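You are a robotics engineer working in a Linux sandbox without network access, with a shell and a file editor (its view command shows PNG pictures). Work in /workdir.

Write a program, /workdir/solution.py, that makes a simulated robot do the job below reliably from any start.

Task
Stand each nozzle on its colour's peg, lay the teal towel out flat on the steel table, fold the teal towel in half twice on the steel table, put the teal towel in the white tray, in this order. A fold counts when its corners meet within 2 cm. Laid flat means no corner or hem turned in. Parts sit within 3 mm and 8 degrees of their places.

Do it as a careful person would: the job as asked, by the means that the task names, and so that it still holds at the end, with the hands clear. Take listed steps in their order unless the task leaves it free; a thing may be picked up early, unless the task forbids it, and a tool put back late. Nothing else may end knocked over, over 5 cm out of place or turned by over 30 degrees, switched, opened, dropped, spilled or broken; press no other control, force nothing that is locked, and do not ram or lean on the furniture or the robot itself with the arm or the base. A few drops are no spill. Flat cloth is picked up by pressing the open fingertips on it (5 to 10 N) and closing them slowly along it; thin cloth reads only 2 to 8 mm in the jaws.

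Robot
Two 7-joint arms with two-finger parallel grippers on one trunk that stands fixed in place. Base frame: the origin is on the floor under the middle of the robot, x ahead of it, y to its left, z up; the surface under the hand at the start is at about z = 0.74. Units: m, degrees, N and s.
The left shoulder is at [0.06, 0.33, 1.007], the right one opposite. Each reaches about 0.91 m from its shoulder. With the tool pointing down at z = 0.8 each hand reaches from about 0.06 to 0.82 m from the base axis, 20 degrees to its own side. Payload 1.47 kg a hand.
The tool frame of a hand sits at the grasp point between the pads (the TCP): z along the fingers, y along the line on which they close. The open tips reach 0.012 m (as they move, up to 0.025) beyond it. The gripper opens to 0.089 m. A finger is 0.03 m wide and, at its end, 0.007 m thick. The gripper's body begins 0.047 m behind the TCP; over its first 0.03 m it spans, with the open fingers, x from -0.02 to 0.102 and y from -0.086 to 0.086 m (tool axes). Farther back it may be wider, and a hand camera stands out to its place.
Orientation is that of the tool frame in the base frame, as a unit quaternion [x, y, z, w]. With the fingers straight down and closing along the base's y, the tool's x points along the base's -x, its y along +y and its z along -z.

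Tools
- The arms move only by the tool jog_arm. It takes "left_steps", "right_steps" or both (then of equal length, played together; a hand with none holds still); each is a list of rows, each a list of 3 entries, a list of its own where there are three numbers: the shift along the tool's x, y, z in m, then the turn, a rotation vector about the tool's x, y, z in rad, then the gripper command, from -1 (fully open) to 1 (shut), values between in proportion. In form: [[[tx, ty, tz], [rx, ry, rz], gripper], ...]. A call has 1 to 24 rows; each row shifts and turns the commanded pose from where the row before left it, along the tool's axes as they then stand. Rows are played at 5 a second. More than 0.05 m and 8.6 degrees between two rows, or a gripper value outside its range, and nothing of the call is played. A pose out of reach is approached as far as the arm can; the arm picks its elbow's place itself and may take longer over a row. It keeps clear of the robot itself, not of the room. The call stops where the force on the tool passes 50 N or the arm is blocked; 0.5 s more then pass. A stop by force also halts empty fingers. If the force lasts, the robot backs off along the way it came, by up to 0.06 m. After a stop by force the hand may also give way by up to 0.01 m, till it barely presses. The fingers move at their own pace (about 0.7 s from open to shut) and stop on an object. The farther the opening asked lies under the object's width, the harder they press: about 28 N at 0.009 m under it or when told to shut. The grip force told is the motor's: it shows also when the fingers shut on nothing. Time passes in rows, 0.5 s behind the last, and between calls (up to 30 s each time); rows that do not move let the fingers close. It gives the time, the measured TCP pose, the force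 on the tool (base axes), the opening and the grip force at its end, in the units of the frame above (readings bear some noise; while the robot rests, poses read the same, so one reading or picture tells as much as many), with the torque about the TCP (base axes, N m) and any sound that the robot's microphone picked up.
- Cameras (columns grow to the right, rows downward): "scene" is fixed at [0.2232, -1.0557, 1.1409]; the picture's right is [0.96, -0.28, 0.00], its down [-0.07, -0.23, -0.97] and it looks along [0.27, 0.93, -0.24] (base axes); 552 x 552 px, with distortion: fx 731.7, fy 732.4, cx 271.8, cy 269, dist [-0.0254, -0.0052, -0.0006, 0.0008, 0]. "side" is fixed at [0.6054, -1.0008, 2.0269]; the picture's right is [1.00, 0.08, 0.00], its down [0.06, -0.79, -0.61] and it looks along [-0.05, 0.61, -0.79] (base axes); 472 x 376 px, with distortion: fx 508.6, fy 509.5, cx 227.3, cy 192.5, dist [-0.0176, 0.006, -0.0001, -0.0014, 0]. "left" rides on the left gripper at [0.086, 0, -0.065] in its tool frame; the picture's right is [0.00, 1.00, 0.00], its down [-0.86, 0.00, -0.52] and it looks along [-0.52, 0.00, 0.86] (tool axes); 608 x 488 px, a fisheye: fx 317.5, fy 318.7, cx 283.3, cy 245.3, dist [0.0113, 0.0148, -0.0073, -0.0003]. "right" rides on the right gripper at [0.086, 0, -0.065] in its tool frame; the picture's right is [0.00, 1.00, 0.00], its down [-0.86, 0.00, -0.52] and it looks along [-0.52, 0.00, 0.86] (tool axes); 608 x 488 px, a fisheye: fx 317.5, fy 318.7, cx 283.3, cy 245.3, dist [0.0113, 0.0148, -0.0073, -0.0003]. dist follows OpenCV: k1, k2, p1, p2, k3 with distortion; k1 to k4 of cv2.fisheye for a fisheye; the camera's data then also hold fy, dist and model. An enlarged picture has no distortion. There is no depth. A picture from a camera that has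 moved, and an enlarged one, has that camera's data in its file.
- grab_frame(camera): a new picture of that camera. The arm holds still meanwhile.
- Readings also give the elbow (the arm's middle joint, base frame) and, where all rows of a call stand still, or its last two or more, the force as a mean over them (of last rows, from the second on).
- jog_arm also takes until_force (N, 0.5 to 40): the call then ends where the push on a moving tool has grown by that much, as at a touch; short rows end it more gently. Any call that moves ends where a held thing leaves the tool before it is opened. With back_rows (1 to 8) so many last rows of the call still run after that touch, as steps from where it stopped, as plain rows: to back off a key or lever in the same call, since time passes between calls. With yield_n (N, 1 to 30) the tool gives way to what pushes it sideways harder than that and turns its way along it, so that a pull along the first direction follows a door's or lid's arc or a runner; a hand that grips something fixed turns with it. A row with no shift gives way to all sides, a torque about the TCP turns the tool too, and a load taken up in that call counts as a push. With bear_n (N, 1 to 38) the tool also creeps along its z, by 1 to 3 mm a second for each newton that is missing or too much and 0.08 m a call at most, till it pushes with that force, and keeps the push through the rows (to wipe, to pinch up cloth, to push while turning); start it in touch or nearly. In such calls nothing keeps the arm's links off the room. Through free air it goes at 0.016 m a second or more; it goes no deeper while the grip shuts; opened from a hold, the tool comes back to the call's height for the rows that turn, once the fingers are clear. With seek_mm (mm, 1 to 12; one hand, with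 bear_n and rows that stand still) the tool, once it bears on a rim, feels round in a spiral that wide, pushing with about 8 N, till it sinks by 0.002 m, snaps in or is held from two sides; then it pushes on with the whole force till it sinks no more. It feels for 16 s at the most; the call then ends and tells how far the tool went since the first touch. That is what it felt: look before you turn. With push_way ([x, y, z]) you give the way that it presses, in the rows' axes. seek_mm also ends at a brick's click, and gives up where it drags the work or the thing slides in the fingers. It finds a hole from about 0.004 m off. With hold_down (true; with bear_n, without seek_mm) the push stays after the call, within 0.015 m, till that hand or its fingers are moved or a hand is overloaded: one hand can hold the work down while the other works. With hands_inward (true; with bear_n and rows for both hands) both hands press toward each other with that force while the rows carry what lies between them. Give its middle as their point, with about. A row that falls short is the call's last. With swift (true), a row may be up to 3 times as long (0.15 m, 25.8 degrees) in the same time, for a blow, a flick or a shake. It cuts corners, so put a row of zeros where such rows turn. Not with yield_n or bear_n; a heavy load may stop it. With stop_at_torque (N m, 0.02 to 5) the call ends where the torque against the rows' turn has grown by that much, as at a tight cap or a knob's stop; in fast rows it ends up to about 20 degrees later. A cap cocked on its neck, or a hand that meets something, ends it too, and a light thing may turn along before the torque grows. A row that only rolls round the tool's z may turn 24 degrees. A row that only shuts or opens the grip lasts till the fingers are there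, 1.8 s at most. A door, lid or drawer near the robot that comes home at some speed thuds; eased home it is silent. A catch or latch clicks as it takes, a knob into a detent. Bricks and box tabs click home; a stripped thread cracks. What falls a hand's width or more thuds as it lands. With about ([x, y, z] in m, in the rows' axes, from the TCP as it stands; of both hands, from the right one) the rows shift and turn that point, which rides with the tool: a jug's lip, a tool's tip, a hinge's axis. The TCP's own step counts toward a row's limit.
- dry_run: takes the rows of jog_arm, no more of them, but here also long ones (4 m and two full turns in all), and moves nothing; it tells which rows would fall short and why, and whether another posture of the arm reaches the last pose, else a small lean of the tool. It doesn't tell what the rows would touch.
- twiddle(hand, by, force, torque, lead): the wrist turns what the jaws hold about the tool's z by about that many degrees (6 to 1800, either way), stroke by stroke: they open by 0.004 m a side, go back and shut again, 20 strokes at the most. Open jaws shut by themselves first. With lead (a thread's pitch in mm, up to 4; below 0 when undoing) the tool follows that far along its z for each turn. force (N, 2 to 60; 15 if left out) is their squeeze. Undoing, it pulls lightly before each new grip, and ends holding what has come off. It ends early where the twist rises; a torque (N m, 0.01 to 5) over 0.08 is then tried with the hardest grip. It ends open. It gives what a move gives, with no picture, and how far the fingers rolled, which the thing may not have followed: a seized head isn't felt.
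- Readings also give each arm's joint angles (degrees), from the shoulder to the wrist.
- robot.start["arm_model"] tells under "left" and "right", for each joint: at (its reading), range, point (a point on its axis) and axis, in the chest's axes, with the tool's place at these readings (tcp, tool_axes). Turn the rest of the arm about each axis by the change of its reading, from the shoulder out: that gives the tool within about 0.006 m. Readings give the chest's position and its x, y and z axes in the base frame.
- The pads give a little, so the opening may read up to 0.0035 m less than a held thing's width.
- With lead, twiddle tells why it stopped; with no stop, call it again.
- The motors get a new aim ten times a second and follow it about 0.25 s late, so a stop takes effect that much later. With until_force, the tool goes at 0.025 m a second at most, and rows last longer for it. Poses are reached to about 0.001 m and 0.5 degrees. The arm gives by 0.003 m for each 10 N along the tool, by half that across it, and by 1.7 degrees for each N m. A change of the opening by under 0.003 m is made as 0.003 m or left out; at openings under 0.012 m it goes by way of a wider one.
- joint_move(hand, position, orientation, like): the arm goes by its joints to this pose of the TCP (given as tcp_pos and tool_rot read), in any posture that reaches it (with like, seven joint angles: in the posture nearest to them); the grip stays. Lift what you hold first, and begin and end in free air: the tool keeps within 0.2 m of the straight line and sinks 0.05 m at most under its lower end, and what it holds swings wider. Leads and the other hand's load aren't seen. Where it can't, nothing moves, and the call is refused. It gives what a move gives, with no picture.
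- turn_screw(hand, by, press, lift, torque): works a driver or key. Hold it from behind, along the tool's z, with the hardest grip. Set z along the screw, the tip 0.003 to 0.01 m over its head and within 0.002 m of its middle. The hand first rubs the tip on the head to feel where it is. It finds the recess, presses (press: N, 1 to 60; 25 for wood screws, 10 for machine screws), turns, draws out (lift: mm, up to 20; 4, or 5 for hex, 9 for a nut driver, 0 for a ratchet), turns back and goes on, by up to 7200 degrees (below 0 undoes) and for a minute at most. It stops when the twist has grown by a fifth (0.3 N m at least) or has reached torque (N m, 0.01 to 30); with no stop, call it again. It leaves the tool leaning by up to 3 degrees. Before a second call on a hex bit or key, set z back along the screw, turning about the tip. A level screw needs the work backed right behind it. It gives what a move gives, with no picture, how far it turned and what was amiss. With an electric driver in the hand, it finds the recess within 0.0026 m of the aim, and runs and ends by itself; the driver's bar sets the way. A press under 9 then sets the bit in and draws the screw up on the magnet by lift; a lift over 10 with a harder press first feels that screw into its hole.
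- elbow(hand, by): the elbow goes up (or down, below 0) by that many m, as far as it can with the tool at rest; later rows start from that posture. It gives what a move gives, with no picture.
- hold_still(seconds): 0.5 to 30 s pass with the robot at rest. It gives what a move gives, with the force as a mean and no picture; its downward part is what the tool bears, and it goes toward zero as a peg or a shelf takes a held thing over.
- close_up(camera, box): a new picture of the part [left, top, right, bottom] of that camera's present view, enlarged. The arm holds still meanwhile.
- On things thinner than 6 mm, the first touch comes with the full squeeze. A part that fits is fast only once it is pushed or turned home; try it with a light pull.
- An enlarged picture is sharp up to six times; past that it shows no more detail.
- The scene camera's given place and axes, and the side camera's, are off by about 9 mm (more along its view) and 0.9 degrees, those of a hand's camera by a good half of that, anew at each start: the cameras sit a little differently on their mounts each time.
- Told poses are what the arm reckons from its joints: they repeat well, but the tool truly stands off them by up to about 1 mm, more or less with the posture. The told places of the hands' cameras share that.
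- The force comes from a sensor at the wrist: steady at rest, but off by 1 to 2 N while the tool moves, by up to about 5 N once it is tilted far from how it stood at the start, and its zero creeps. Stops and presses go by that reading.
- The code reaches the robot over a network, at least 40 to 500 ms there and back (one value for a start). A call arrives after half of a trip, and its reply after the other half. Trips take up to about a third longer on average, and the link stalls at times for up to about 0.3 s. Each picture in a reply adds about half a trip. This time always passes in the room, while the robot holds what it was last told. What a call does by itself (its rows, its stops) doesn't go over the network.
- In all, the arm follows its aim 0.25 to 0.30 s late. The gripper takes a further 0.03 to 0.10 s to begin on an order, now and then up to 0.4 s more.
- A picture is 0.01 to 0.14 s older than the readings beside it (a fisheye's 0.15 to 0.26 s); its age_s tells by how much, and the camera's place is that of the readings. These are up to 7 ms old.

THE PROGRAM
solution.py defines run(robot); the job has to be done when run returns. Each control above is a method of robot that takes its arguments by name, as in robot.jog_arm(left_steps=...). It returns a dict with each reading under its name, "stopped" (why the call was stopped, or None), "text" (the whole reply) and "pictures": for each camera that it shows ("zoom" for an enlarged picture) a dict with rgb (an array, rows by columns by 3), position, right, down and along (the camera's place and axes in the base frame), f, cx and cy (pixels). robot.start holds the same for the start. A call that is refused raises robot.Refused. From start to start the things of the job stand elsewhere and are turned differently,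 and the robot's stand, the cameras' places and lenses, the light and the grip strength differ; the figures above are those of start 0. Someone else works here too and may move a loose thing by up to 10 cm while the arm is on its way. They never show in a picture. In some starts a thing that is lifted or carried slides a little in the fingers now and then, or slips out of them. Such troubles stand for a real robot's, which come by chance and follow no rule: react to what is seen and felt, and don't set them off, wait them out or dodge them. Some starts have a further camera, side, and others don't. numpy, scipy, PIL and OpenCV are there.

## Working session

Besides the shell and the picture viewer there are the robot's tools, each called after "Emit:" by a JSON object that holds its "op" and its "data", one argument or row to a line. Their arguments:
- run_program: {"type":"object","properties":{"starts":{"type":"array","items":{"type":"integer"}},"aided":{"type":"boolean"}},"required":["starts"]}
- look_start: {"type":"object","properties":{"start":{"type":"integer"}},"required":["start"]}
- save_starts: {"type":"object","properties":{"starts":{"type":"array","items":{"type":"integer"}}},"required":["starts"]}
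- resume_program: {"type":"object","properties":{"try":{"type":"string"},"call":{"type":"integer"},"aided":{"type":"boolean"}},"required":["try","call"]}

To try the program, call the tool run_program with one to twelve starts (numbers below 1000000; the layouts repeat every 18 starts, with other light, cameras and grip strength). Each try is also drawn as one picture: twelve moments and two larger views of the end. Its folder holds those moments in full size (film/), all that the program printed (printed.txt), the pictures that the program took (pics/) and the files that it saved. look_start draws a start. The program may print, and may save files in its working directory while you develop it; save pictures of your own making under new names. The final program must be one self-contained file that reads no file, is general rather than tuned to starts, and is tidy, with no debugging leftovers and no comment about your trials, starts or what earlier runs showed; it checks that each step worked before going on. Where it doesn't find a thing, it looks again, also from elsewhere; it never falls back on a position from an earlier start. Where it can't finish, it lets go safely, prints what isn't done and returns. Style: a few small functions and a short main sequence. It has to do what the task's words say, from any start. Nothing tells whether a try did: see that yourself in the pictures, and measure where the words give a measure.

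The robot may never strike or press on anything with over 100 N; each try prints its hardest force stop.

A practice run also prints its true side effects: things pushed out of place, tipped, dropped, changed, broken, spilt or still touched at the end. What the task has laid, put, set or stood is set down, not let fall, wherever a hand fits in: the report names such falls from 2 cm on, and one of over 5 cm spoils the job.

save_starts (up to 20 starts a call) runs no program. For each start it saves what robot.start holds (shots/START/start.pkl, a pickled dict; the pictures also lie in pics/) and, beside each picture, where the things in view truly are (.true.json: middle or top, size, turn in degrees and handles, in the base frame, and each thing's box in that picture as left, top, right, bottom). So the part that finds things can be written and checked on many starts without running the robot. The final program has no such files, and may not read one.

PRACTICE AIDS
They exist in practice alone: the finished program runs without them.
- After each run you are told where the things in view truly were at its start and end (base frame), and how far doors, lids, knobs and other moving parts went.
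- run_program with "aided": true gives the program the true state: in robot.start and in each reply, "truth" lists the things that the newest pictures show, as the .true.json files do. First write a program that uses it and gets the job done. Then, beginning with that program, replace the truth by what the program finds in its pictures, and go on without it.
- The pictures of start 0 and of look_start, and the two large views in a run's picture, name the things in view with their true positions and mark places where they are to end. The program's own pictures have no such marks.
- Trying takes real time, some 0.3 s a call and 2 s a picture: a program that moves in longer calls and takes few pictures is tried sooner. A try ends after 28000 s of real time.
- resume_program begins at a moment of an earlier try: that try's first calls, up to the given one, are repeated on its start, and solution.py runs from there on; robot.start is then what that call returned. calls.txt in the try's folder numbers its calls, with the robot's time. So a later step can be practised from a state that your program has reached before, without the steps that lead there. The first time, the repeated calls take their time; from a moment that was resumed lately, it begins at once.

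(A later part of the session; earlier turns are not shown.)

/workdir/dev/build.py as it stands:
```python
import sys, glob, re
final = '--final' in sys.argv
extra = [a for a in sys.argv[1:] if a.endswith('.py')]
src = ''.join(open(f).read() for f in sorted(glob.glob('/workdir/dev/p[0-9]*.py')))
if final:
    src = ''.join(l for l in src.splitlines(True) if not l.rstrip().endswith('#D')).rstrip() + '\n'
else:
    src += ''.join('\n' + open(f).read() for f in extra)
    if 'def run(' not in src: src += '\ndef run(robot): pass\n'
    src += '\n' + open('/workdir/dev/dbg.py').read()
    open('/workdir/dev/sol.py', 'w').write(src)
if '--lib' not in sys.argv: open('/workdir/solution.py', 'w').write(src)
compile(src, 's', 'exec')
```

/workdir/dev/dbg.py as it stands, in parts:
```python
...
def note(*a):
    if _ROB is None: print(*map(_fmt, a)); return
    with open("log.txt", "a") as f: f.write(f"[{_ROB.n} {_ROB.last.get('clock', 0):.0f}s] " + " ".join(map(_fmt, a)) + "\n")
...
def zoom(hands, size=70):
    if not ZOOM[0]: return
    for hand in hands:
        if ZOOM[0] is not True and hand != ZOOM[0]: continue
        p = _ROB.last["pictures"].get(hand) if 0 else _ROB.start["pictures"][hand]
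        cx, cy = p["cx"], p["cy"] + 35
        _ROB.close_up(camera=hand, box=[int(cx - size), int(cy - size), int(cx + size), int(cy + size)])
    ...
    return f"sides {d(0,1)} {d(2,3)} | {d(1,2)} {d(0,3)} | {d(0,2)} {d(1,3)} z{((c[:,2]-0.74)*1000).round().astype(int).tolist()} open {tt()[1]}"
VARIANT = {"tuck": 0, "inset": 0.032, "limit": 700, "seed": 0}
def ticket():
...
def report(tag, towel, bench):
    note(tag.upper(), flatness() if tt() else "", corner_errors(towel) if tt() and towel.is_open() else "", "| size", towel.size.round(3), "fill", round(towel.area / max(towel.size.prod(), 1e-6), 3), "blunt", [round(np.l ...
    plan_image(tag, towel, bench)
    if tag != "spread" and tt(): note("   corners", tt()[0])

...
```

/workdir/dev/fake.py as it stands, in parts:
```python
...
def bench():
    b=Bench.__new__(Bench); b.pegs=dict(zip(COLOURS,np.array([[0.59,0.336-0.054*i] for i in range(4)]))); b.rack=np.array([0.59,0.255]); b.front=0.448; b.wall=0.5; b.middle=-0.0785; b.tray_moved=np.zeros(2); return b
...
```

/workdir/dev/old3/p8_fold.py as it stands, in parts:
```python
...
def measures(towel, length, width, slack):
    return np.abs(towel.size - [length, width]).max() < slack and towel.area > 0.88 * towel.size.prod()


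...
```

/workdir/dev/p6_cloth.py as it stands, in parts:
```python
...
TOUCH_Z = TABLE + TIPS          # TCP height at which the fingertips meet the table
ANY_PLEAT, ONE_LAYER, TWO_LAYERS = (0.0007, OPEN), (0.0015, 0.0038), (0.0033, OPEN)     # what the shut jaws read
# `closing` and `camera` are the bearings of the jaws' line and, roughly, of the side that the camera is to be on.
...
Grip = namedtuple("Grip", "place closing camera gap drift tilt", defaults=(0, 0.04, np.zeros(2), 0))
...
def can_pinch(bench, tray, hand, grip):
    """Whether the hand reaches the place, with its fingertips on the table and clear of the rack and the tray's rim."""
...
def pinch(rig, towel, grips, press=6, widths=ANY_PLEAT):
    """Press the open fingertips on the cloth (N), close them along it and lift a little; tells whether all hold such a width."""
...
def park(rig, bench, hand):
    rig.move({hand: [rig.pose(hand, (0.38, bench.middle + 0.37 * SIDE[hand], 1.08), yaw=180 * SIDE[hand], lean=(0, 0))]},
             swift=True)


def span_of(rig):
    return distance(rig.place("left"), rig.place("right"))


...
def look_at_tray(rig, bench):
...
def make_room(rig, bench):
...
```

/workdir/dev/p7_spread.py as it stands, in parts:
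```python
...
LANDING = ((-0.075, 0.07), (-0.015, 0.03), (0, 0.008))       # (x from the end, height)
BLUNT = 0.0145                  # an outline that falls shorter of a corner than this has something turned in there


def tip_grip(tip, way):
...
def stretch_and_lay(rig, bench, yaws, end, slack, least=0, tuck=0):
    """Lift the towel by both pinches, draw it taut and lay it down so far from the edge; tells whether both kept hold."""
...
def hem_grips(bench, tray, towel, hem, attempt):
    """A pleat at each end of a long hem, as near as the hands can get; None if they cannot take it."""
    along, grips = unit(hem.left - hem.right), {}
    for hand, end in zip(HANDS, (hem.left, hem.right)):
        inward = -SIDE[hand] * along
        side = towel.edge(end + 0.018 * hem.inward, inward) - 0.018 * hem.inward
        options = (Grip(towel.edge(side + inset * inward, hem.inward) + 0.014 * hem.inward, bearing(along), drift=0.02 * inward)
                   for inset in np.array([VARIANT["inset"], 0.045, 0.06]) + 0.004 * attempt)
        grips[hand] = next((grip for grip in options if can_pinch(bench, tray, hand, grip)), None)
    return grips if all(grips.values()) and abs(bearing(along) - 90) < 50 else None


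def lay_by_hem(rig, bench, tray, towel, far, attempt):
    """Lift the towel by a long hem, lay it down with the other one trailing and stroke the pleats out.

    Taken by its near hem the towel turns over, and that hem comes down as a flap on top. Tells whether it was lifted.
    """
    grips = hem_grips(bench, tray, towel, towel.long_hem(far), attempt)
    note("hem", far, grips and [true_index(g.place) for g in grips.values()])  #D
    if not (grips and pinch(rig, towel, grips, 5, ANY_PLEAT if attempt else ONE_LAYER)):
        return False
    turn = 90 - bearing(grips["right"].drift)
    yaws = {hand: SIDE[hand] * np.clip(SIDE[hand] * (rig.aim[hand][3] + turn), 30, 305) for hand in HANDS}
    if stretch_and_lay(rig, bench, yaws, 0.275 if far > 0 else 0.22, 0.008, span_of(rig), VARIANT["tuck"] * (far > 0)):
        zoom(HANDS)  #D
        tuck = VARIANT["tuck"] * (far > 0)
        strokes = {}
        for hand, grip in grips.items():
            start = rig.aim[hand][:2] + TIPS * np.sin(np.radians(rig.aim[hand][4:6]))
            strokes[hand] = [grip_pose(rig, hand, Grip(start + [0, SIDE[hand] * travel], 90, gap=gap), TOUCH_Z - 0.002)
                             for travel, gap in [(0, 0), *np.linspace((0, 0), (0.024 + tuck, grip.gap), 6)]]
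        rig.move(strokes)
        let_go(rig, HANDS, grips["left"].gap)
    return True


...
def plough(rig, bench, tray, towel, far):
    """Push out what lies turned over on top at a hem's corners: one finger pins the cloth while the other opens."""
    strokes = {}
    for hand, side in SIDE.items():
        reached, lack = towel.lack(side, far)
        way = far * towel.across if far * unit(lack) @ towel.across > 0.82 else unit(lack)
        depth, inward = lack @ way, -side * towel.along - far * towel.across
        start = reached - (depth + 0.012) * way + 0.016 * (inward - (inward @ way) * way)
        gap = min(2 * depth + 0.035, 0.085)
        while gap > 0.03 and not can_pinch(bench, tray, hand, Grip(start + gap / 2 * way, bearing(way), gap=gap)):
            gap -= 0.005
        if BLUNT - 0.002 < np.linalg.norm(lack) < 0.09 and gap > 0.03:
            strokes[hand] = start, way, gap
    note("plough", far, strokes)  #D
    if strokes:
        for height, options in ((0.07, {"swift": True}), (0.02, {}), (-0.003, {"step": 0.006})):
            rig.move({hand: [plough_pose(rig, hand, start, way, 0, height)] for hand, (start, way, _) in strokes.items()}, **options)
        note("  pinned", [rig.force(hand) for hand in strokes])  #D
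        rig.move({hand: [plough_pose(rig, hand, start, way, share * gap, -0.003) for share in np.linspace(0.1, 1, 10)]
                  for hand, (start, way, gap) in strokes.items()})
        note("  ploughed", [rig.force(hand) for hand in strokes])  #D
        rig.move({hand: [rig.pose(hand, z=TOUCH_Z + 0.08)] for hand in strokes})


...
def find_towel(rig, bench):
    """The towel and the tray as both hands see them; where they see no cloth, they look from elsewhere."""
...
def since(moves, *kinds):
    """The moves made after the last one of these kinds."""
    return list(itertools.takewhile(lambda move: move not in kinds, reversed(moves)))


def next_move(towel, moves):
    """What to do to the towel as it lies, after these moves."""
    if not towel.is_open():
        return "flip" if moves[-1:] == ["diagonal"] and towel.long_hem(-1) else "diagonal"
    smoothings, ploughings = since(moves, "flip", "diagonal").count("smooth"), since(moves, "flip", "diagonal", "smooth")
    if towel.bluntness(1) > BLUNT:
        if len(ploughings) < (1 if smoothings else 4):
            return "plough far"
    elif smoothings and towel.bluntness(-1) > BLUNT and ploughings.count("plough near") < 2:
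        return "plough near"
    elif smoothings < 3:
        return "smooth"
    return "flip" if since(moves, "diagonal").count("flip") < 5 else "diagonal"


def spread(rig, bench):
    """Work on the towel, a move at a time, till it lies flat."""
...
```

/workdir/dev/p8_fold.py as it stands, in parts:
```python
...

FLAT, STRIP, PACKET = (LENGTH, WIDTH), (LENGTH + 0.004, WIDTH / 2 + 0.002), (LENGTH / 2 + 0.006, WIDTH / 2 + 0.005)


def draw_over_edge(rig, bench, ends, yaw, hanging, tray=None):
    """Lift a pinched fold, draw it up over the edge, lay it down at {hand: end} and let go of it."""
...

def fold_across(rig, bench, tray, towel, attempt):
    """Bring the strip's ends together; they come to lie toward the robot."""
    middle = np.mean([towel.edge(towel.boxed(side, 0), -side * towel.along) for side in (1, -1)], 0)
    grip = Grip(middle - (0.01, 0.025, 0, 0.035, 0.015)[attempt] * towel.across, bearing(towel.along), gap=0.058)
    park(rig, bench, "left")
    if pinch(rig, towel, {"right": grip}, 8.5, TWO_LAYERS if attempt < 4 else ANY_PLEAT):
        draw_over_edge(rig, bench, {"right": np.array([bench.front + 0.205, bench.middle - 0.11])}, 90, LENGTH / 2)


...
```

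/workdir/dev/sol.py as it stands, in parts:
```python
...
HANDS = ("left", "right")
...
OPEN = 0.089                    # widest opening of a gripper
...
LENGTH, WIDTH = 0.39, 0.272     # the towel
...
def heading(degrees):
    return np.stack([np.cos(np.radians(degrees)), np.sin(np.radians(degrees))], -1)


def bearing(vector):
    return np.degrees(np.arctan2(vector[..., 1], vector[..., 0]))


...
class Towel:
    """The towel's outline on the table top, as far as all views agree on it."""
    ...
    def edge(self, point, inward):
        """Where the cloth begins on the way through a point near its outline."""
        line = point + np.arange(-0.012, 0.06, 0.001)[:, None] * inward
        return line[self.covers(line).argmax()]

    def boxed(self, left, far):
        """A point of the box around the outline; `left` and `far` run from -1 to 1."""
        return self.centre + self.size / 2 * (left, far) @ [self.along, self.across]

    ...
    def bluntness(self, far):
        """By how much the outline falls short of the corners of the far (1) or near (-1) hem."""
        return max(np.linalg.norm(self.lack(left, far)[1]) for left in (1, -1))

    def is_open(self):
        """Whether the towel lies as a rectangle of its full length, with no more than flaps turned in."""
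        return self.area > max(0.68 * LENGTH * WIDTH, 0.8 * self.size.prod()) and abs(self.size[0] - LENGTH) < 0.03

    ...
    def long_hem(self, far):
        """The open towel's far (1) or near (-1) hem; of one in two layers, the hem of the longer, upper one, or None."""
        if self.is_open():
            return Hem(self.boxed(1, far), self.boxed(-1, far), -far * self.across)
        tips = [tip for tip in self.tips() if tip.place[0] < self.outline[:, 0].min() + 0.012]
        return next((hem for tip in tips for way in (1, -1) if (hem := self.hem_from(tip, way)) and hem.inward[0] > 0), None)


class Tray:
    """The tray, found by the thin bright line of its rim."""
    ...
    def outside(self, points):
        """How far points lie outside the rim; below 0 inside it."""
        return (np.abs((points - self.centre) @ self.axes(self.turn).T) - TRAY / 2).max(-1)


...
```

View /workdir/pics/v.png

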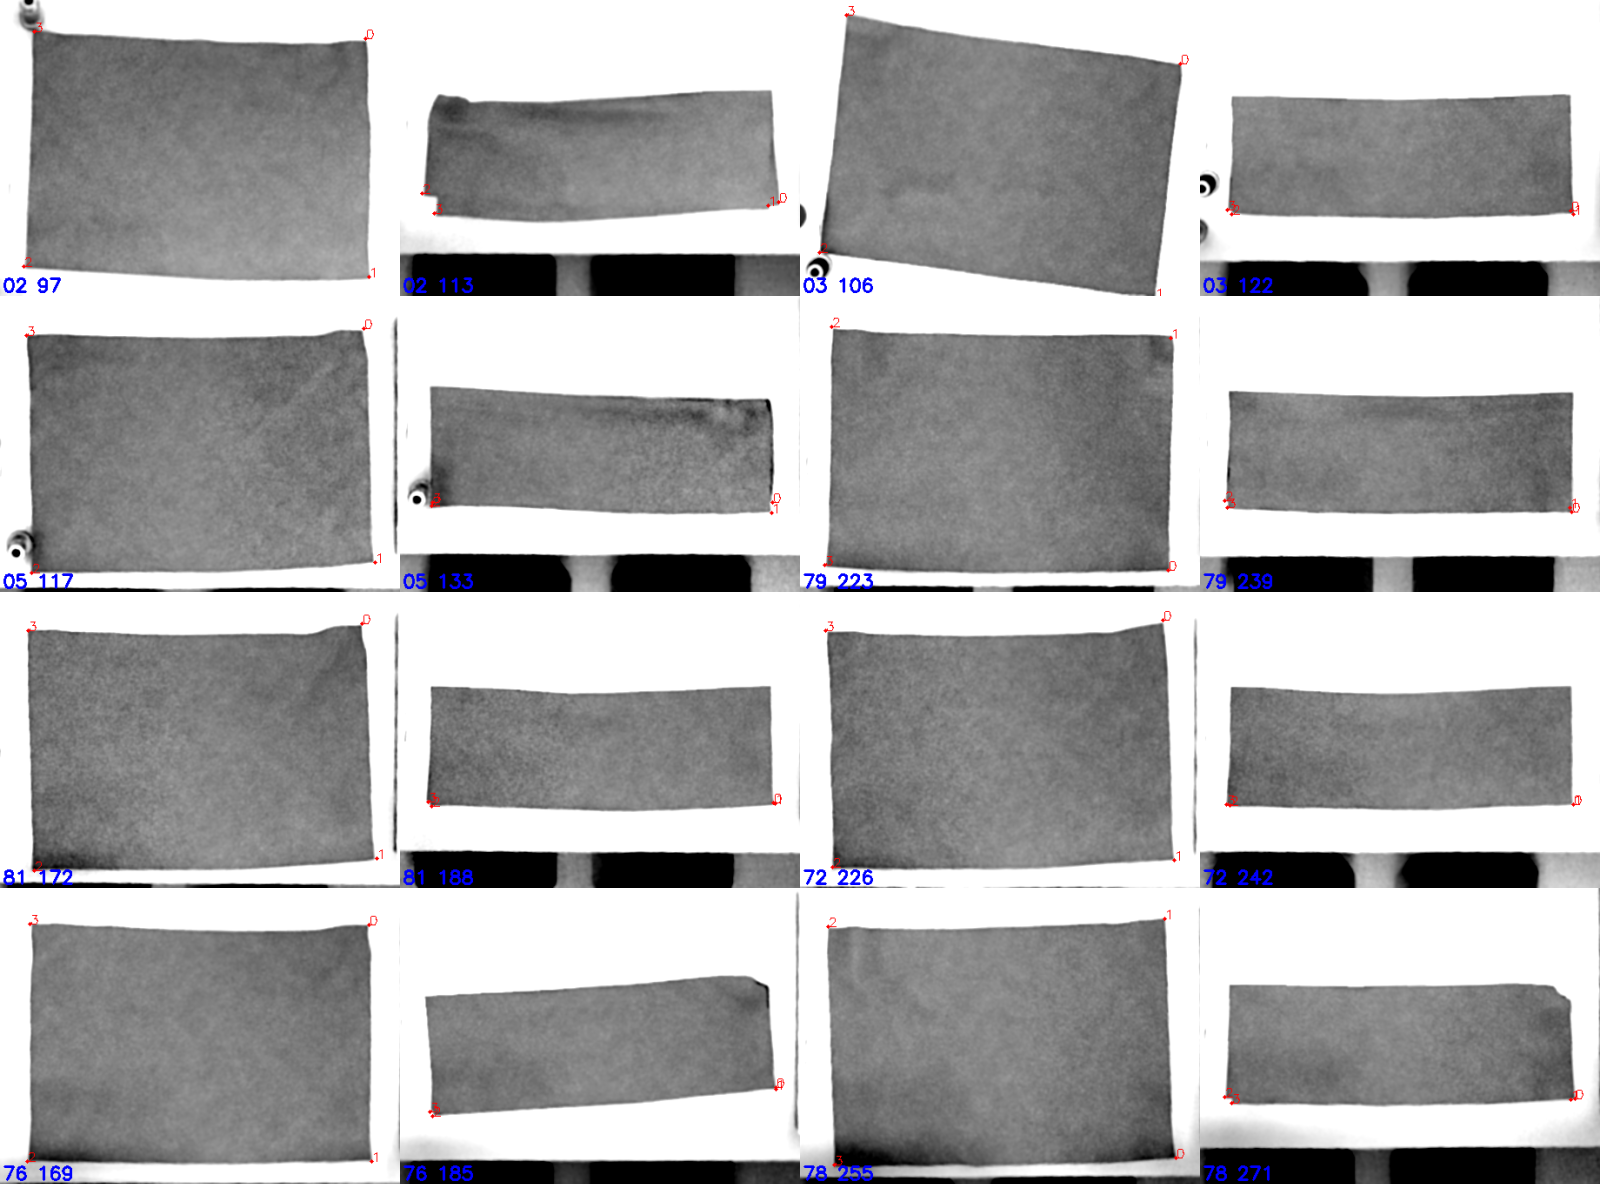

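```bash
cd /workdir/dev; python - <<'E'
s=open('p7_spread.py').read()
s=s.replace('np.array([VARIANT["inset"], 0.045, 0.06])','np.array([0.032, 0.045, 0.06])')
s=s.replace('''    if stretch_and_lay(rig, bench, yaws, 0.275 if far > 0 else 0.22, 0.008, span_of(rig), VARIANT["tuck"] * (far > 0)):
        zoom(HANDS)  #D
        tuck = VARIANT["tuck"] * (far > 0)
''','''    end, tuck = (0.275, 0.008) if far > 0 else (0.22, 0)
    if stretch_and_lay(rig, bench, yaws, end, 0.008, span_of(rig), tuck):
''')
s=s.replace('''BLUNT = 0.0145                  # an outline that falls shorter of a corner than this has something turned in there
''','''BLUNT = 0.0145                  # an outline that falls shorter of a corner than this has something turned in there
WIDEST_FLAP = 0.09              # that the fingers can push out
''')
s=s.replace("np.linalg.norm(lack) < 0.09 and","np.linalg.norm(lack) < WIDEST_FLAP and")
s=s.replace('''    if not towel.is_open():
        return "flip" if moves[-1:] == ["diagonal"] and towel.long_hem(-1) else "diagonal"
''','''    flips = since(moves, "diagonal").count("flip")
    if not towel.is_open():
        promising = moves[-1:] == ["diagonal"] or (flips < 3 and towel.area > 0.6 * LENGTH * WIDTH)
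        return "flip" if promising and towel.long_hem(-1) else "diagonal"
''')
s=s.replace('''        if len(ploughings) < (1 if smoothings else 4):''','''        if len(ploughings) < (1 if smoothings else 4) and towel.bluntness(1) < WIDEST_FLAP:''')
s=s.replace('''if since(moves, "diagonal").count("flip") < 5 else''','''if flips < 5 else''')
open('p7_spread.py','w').write(s)

s=open('p6_cloth.py').read()
s=s.replace("(0.0033, OPEN)","(0.003, OPEN)")
open('p6_cloth.py','w').write(s)

s=open('p8_fold.py').read()
a=s.index('def fold_across('); 
s=s[:a]+'''def draw_packet(rig, bench, yaw=90):
    draw_over_edge(rig, bench, {"right": np.array([bench.front + 0.205, bench.middle - 0.11])}, yaw, LENGTH / 2)


def fold_across(rig, bench, tray, towel, attempt):
    """Bring the strip's ends together; they come to lie toward the robot."""
    middle = np.mean([towel.edge(towel.boxed(side, 0), -side * towel.along) for side in (1, -1)], 0)
    grip = Grip(middle - (0.005, 0.015, -0.005, 0.01, 0)[attempt] * towel.across, bearing(towel.along), gap=0.058)
    park(rig, bench, "left")
    if pinch(rig, towel, {"right": grip}, 8.5, TWO_LAYERS):
        draw_packet(rig, bench)


def scoop(rig, bench, tray, packet, attempt):
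    """Take the packet by its fold, with one fingertip on it and one beyond it; tells whether all layers are held."""
    inward = -packet.along * np.sign(packet.along[0])
    fold = packet.edge(packet.centre - inward * packet.size[0] / 2, inward)
    depth, gap, tilt = SCOOPS[attempt % len(SCOOPS)]
    note("scoop", depth, gap, tilt)  #D
    grip = Grip(fold + (depth - gap / 2) * inward, bearing(inward), 90, gap, gap / 2 * inward, tilt)
    park(rig, bench, "left")
    return can_pinch(bench, tray, "right", grip) and pinch(rig, packet, {"right": grip}, 9, TWO_LAYERS)


def fold_twice(rig, bench, towel):
    """Fold the flat towel, checking its outline after each fold; gives the packet, or None if a fold went wrong."""
    tray = Tray(towel.views[1])
    for fold, before, after in ((fold_lengthwise, FLAT, STRIP), (fold_across, STRIP, PACKET)):
        for attempt in range(5):
            fold(rig, bench, tray, towel, attempt)
            towel, tray = find_towel(rig, bench)
            report("fold1" if fold is fold_lengthwise else "fold2", towel, bench)  #D
            if not towel.measures(*before):
                break
        if not towel.measures(*after):
            return None
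    return towel


def put_in_tray(rig, bench, packet):
    """Tells whether the packet came to lie in the tray, still folded."""
    for attempt in range(5):
        tray = look_at_tray(rig, bench)[0]
        if scoop(rig, bench, tray, packet, attempt + VARIANT["seed"]):
            draw_over_edge(rig, bench, {"right": tray.centre + 0.078 * heading(tray.turn)}, 90, LENGTH / 2, tray)
        tray, view = look_at_tray(rig, bench)
        packet = Towel([view])
        report("end", packet, bench)  #D
        if tray.outside(packet.outline).max() < 0:
            return packet.measures(*1.02 * np.array(PACKET))
        packet, _ = find_towel(rig, bench)
        if not packet.measures(*PACKET):
            break
    return False


'''
s=s.replace('''WIDTH / 2 + 0.005)
''','''WIDTH / 2 + 0.005)
SCOOPS = ((0.02, 0.03, 0), (0.02, 0.035, 5), (0.016, 0.03, 5))     # how much of the fold is taken, the gap, the tilt
''',1)
open('p8_fold.py','w').write(s)
E
cat > x7.py <<'E'

def fold_into_tray(rig, bench):
    make_room(rig, bench)
    towel = spread(rig, bench); tray = Tray(towel.views[1]); t = VARIANT["seed"]
    for fold, before in ((fold_lengthwise, FLAT), (fold_across, STRIP)):
        for attempt in range(3):
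            fold(rig, bench, tray, towel, attempt)
            towel, tray = find_towel(rig, bench)
            report("fold1" if fold is fold_lengthwise else "fold2", towel, bench)
            if not towel.measures(*before): break
    for k in range(3):
        if abs(towel.size - PACKET).max() > 0.03: return
        if scoop(rig, bench, tray, towel, t + k + 1):
            over = (t // 3 + k * (t // 6)) % 2
            note("X over", over)
            draw_packet(rig, bench, 270 if over else 90)
        towel, tray = find_towel(rig, bench); report("fold2", towel, bench)
    note("X result", put_in_tray(rig, bench, towel))
E
sed -i 's/VARIANT = {"tuck": 0, "inset": 0.032, "limit": 700, "seed": 0}/VARIANT = {"limit": 620, "seed": 0}/; /VARIANT\["tuck"\] = /d' dbg.py
python build.py x7.py --lib && python fake.py "[heap,heap,tri,tri,flat,strip,packet,packet,packet,packet,intray]" 22; python build.py x7.py; rm -rf /tmp/tickets
```

```text
[94 0s] FOLD2   | size [0.202,0.14] fill 1.004 blunt  flaws [7,6,8,9]
[94 0s] scoop 0.02 0.035 5
[100 0s]   closed [[0.0035,[0.0,0.0,0.0]]]
[101 0s] X over 0
[105 0s]   drawn [0.0035]
[107 0s]   ease right [35.0,42.0,-30.0,82.0,22.0,62.0,-90.0] [26.0,39.0,-17.0,82.0,12.0,61.0,-84.0] [-1.2616,-0.8191] 7 7
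[111 0s] FOLD2   | size [0.202,0.14] fill 1.004 blunt  flaws [7,6,8,9]
[111 0s] scoop 0.016 0.03 5
[117 0s]   closed [[0.0035,[0.0,0.0,0.0]]]
[118 0s] X over 0
[122 0s]   drawn [0.0035]
[127 0s] FOLD2   | size [0.202,0.14] fill 1.004 blunt  flaws [7,6,8,9]
[129 0s] tray 0.0697 [0.614,-0.404] 0. None
[129 0s] scoop 0.016 0.03 5
[130 0s]   ease right [47.0,-16.0,-46.0,123.0,-15.0,49.0,9.0] [27.0,-12.0,-27.0,123.0,-7.0,48.0,3.0] [-0.945,-0.93] 7 7
[136 0s]   closed [[0.0035,[0.0,0.0,0.0]]]
[141 0s]   drawn [0.0035]
[145 0s] tray 0.0697 [0.614,-0.404] 0. None
[145 0s] END   | size [0.204,0.144] fill 1.01 blunt  flaws [6,6,6,6]
[145 0s] X result True
[147 0s] tray 0.0697 [0.614,-0.404] 0. None
[152 0s]   rim 0.0035 [0.0,0.0,0.0] [-0.0,0.0]
Done.
{'left': array([  0.473,  44.436,  21.219, 140.708]), 'right': array([  0.471,  49.486,  62.08 , 129.291])} reposes [3, 2, 3] calls 157
```

```bash
cd /workdir; ls dev; wc -l dev/p*.py solution.py; ls runs | tail -5
```

```text
base0.py
base1.py
build.py
cache.py
cam0.py
crop.py
dbg.py
e1.py
e10.py
e11.py
e12.py
e13.py
e14.py
e15.py
e16.py
e2.py
e3.py
e4.py
e5.py
e6.py
e7.py
e8.py
e9.py
f2.py
f3.py
fake.py
jobs.py
off.py
old
old2
old3
old4
p0_head.py
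p1_view.py
p2_rig.py
p3_survey.py
p4_nozzles.py
p5_see.py
p6_cloth.py
p7_spread.py
p8_fold.py
p9_main.py
r0.py
rs.py
sc.py
sh2.py
sh3.py
show.py
sm.py
sol.py
states.pkl
t1.py
t10.py
t11.py
t12.py
t13.py
t2.py
t20.py
t21.py
t22.py
t23.py
t24.py
t25.py
t26.py
t27.py
t28.py
t29.py
t3.py
t4.py
t5.py
t6.py
t7.py
t8.py
t9.py
tr.py
view.py
x0.py
x1.py
x2.py
x3.py
x4.py
x5.py
x6.py
x7.py
xr.py
    57 dev/p0_head.py
    73 dev/p1_view.py
   213 dev/p2_rig.py
   106 dev/p3_survey.py
   234 dev/p4_nozzles.py
   163 dev/p5_see.py
   180 dev/p6_cloth.py
   217 dev/p7_spread.py
    99 dev/p8_fold.py
    38 dev/p9_main.py
  1499 solution.py
  2879 total
040_start93
040_start94
040_start95
040_start99
041_start99
```

```bash
cd /workdir/dev; cat x7.py; cat p8*.py p9*.py
```

```text
def fold_into_tray(rig, bench):
    make_room(rig, bench)
    towel = spread(rig, bench); tray = Tray(towel.views[1]); t = VARIANT["seed"]
    for fold, before in ((fold_lengthwise, FLAT), (fold_across, STRIP)):
        for attempt in range(3):
            fold(rig, bench, tray, towel, attempt)
            towel, tray = find_towel(rig, bench)
            report("fold1" if fold is fold_lengthwise else "fold2", towel, bench)
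            if not towel.measures(*before): break
    for k in range(3):
        if abs(towel.size - PACKET).max() > 0.03: return
        if scoop(rig, bench, tray, towel, t + k + 1):
            over = (t // 3 + k * (t // 6)) % 2
            note("X over", over)
            draw_packet(rig, bench, 270 if over else 90)
        towel, tray = find_towel(rig, bench); report("fold2", towel, bench)
    note("X result", put_in_tray(rig, bench, towel))
# ---------------------------------------------------------------- folding
# A fold is made by lifting the towel at its middle, so that both halves hang. Drawn up over the table's front edge
# from there, the layers close on each other evenly.

FLAT, STRIP, PACKET = (LENGTH, WIDTH), (LENGTH + 0.004, WIDTH / 2 + 0.002), (LENGTH / 2 + 0.006, WIDTH / 2 + 0.005)
SCOOPS = ((0.02, 0.03, 0), (0.02, 0.035, 5), (0.016, 0.03, 5))     # how much of the fold is taken, the gap, the tilt


def draw_over_edge(rig, bench, ends, yaw, hanging, tray=None):
    """Lift a pinched fold, draw it up over the edge, lay it down at {hand: end} and let go of it."""
    turn, floor, rim = (tray.turn, 0.004, 0.02) if tray else (0, 0, 0)
    way = heading(turn)
    edges = {hand: end - way * (end[0] - bench.front) / way[0] for hand, end in ends.items()}
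    stages = ((edges, 0.035, [(0.06, hanging + 0.03)]),
              (edges, 0.04, [(-0.035, hanging + 0.03), (-0.035, rim + 0.06), (0.03, rim + 0.04)]),
              (ends, 0.02, [(-0.03, rim + 0.03), (0, floor + 0.014)]))
    rig.move({hand: [rig.pose(hand, z=TOUCH_Z + hanging + 0.03)] for hand in ends}, step=0.03)
    for origins, step, stations in stages:
        if all(holds(rig, hand) for hand in ends):
            rig.move({hand: [rig.reaching(hand, (*(origin + travel * way), TOUCH_Z + height), yaw=SIDE[hand] * yaw + turn)
                             for travel, height in stations] for hand, origin in origins.items()}, step=step)
    note("  drawn", [rig.width(hand) for hand in ends])  #D
    if not all(holds(rig, hand) for hand in ends):
        return set_down(rig, bench)
    rig.move({hand: [rig.pose(hand, gap=0.017)] for hand in ends})
    rig.move({hand: [rig.pose(hand, end + 0.022 * way, TOUCH_Z + floor + height) for height in (0.04, 0.09)]
              for hand, end in ends.items()}, step=0.025)


def fold_lengthwise(rig, bench, tray, towel, attempt):
    """Bring the long hems together; they come to lie toward the robot."""
    grips = {}
    for hand, side in SIDE.items():
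        middle = np.mean([towel.edge(towel.boxed(0.75 * side, far), -far * towel.across) for far in (1, -1)], 0)
        end = towel.edge(middle + 0.125 * side * towel.size[0] * towel.along, -side * towel.along)
        options = (Grip(end - inset * side * towel.along, bearing(towel.across), 90 * side)
                   for inset in np.array([0.022, 0.04, 0.06]) + 0.008 * attempt)
        grips[hand] = next((grip for grip in options if can_pinch(bench, tray, hand, grip)), None)
    if all(grips.values()) and pinch(rig, towel, grips):
        ends = {hand: np.array([bench.front + 0.17, bench.middle + side * span_of(rig) / 2]) for hand, side in SIDE.items()}
        draw_over_edge(rig, bench, ends, 270, WIDTH / 2)


def draw_packet(rig, bench, yaw=90):
    draw_over_edge(rig, bench, {"right": np.array([bench.front + 0.205, bench.middle - 0.11])}, yaw, LENGTH / 2)


def fold_across(rig, bench, tray, towel, attempt):
    """Bring the strip's ends together; they come to lie toward the robot."""
    middle = np.mean([towel.edge(towel.boxed(side, 0), -side * towel.along) for side in (1, -1)], 0)
    grip = Grip(middle - (0.005, 0.015, -0.005, 0.01, 0)[attempt] * towel.across, bearing(towel.along), gap=0.058)
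    park(rig, bench, "left")
    if pinch(rig, towel, {"right": grip}, 8.5, TWO_LAYERS):
        draw_packet(rig, bench)


def scoop(rig, bench, tray, packet, attempt):
    """Take the packet by its fold, with one fingertip on it and one beyond it; tells whether all layers are held."""
    inward = -packet.along * np.sign(packet.along[0])
    fold = packet.edge(packet.centre - inward * packet.size[0] / 2, inward)
    depth, gap, tilt = SCOOPS[attempt % len(SCOOPS)]
    note("scoop", depth, gap, tilt)  #D
    grip = Grip(fold + (depth - gap / 2) * inward, bearing(inward), 90, gap, gap / 2 * inward, tilt)
    park(rig, bench, "left")
    return can_pinch(bench, tray, "right", grip) and pinch(rig, packet, {"right": grip}, 9, TWO_LAYERS)


def fold_twice(rig, bench, towel):
    """Fold the flat towel, checking its outline after each fold; gives the packet, or None if a fold went wrong."""
    tray = Tray(towel.views[1])
    for fold, before, after in ((fold_lengthwise, FLAT, STRIP), (fold_across, STRIP, PACKET)):
        for attempt in range(5):
            fold(rig, bench, tray, towel, attempt)
            towel, tray = find_towel(rig, bench)
            report("fold1" if fold is fold_lengthwise else "fold2", towel, bench)  #D
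            if not towel.measures(*before):
                break
        if not towel.measures(*after):
            return None
    return towel


def put_in_tray(rig, bench, packet):
    """Tells whether the packet came to lie in the tray, still folded."""
    for attempt in range(5):
        tray = look_at_tray(rig, bench)[0]
        if scoop(rig, bench, tray, packet, attempt + VARIANT["seed"]):
            draw_over_edge(rig, bench, {"right": tray.centre + 0.078 * heading(tray.turn)}, 90, LENGTH / 2, tray)
        tray, view = look_at_tray(rig, bench)
        packet = Towel([view])
        report("end", packet, bench)  #D
        if tray.outside(packet.outline).max() < 0:
            return packet.measures(*1.02 * np.array(PACKET))
        packet, _ = find_towel(rig, bench)
        if not packet.measures(*PACKET):
            break
    return False


# ---------------------------------------------------------------- the job

def fold_into_tray(rig, bench):
    """Lay the towel flat, fold it and put it in the tray; where it comes out askew, it is spread and folded anew."""
    make_room(rig, bench)
    for _ in range(5):
        packet = fold_twice(rig, bench, spread(rig, bench))
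        if packet and put_in_tray(rig, bench, packet):
            return
    raise Unfinished("the towel did not stay neatly folded")


def withdraw(rig, bench):
    """Put down whatever is held, and take the hands clear."""
    if bench and any(holds(rig, hand) for hand in HANDS):
        set_down(rig, bench)
    let_go(rig, HANDS)
    rig.move({hand: [HOME[hand]] for hand in HANDS}, swift=True)


def run(robot):
    choose_variant(robot)  #D
    rig, bench = Rig(robot), None
    to_do = ["nozzles on their pegs", "towel laid flat, folded twice and in the tray", "tray back in its place"]
    try:
        bench = survey(rig)
        if left_over := place_nozzles(rig, bench):
            raise Unfinished("these nozzles are not seated: " + ", ".join(left_over))
        to_do.pop(0)
        fold_into_tray(rig, bench)
        to_do.pop(0)
        put_tray_back(rig, bench)
        to_do.pop(0)
    except (Unfinished, robot.Refused) as reason:
        print(f"Stopped, as {reason}. Not done: {'; '.join(to_do)}.")
    withdraw(rig, bench)
    if not to_do:
        print("Done.")
```

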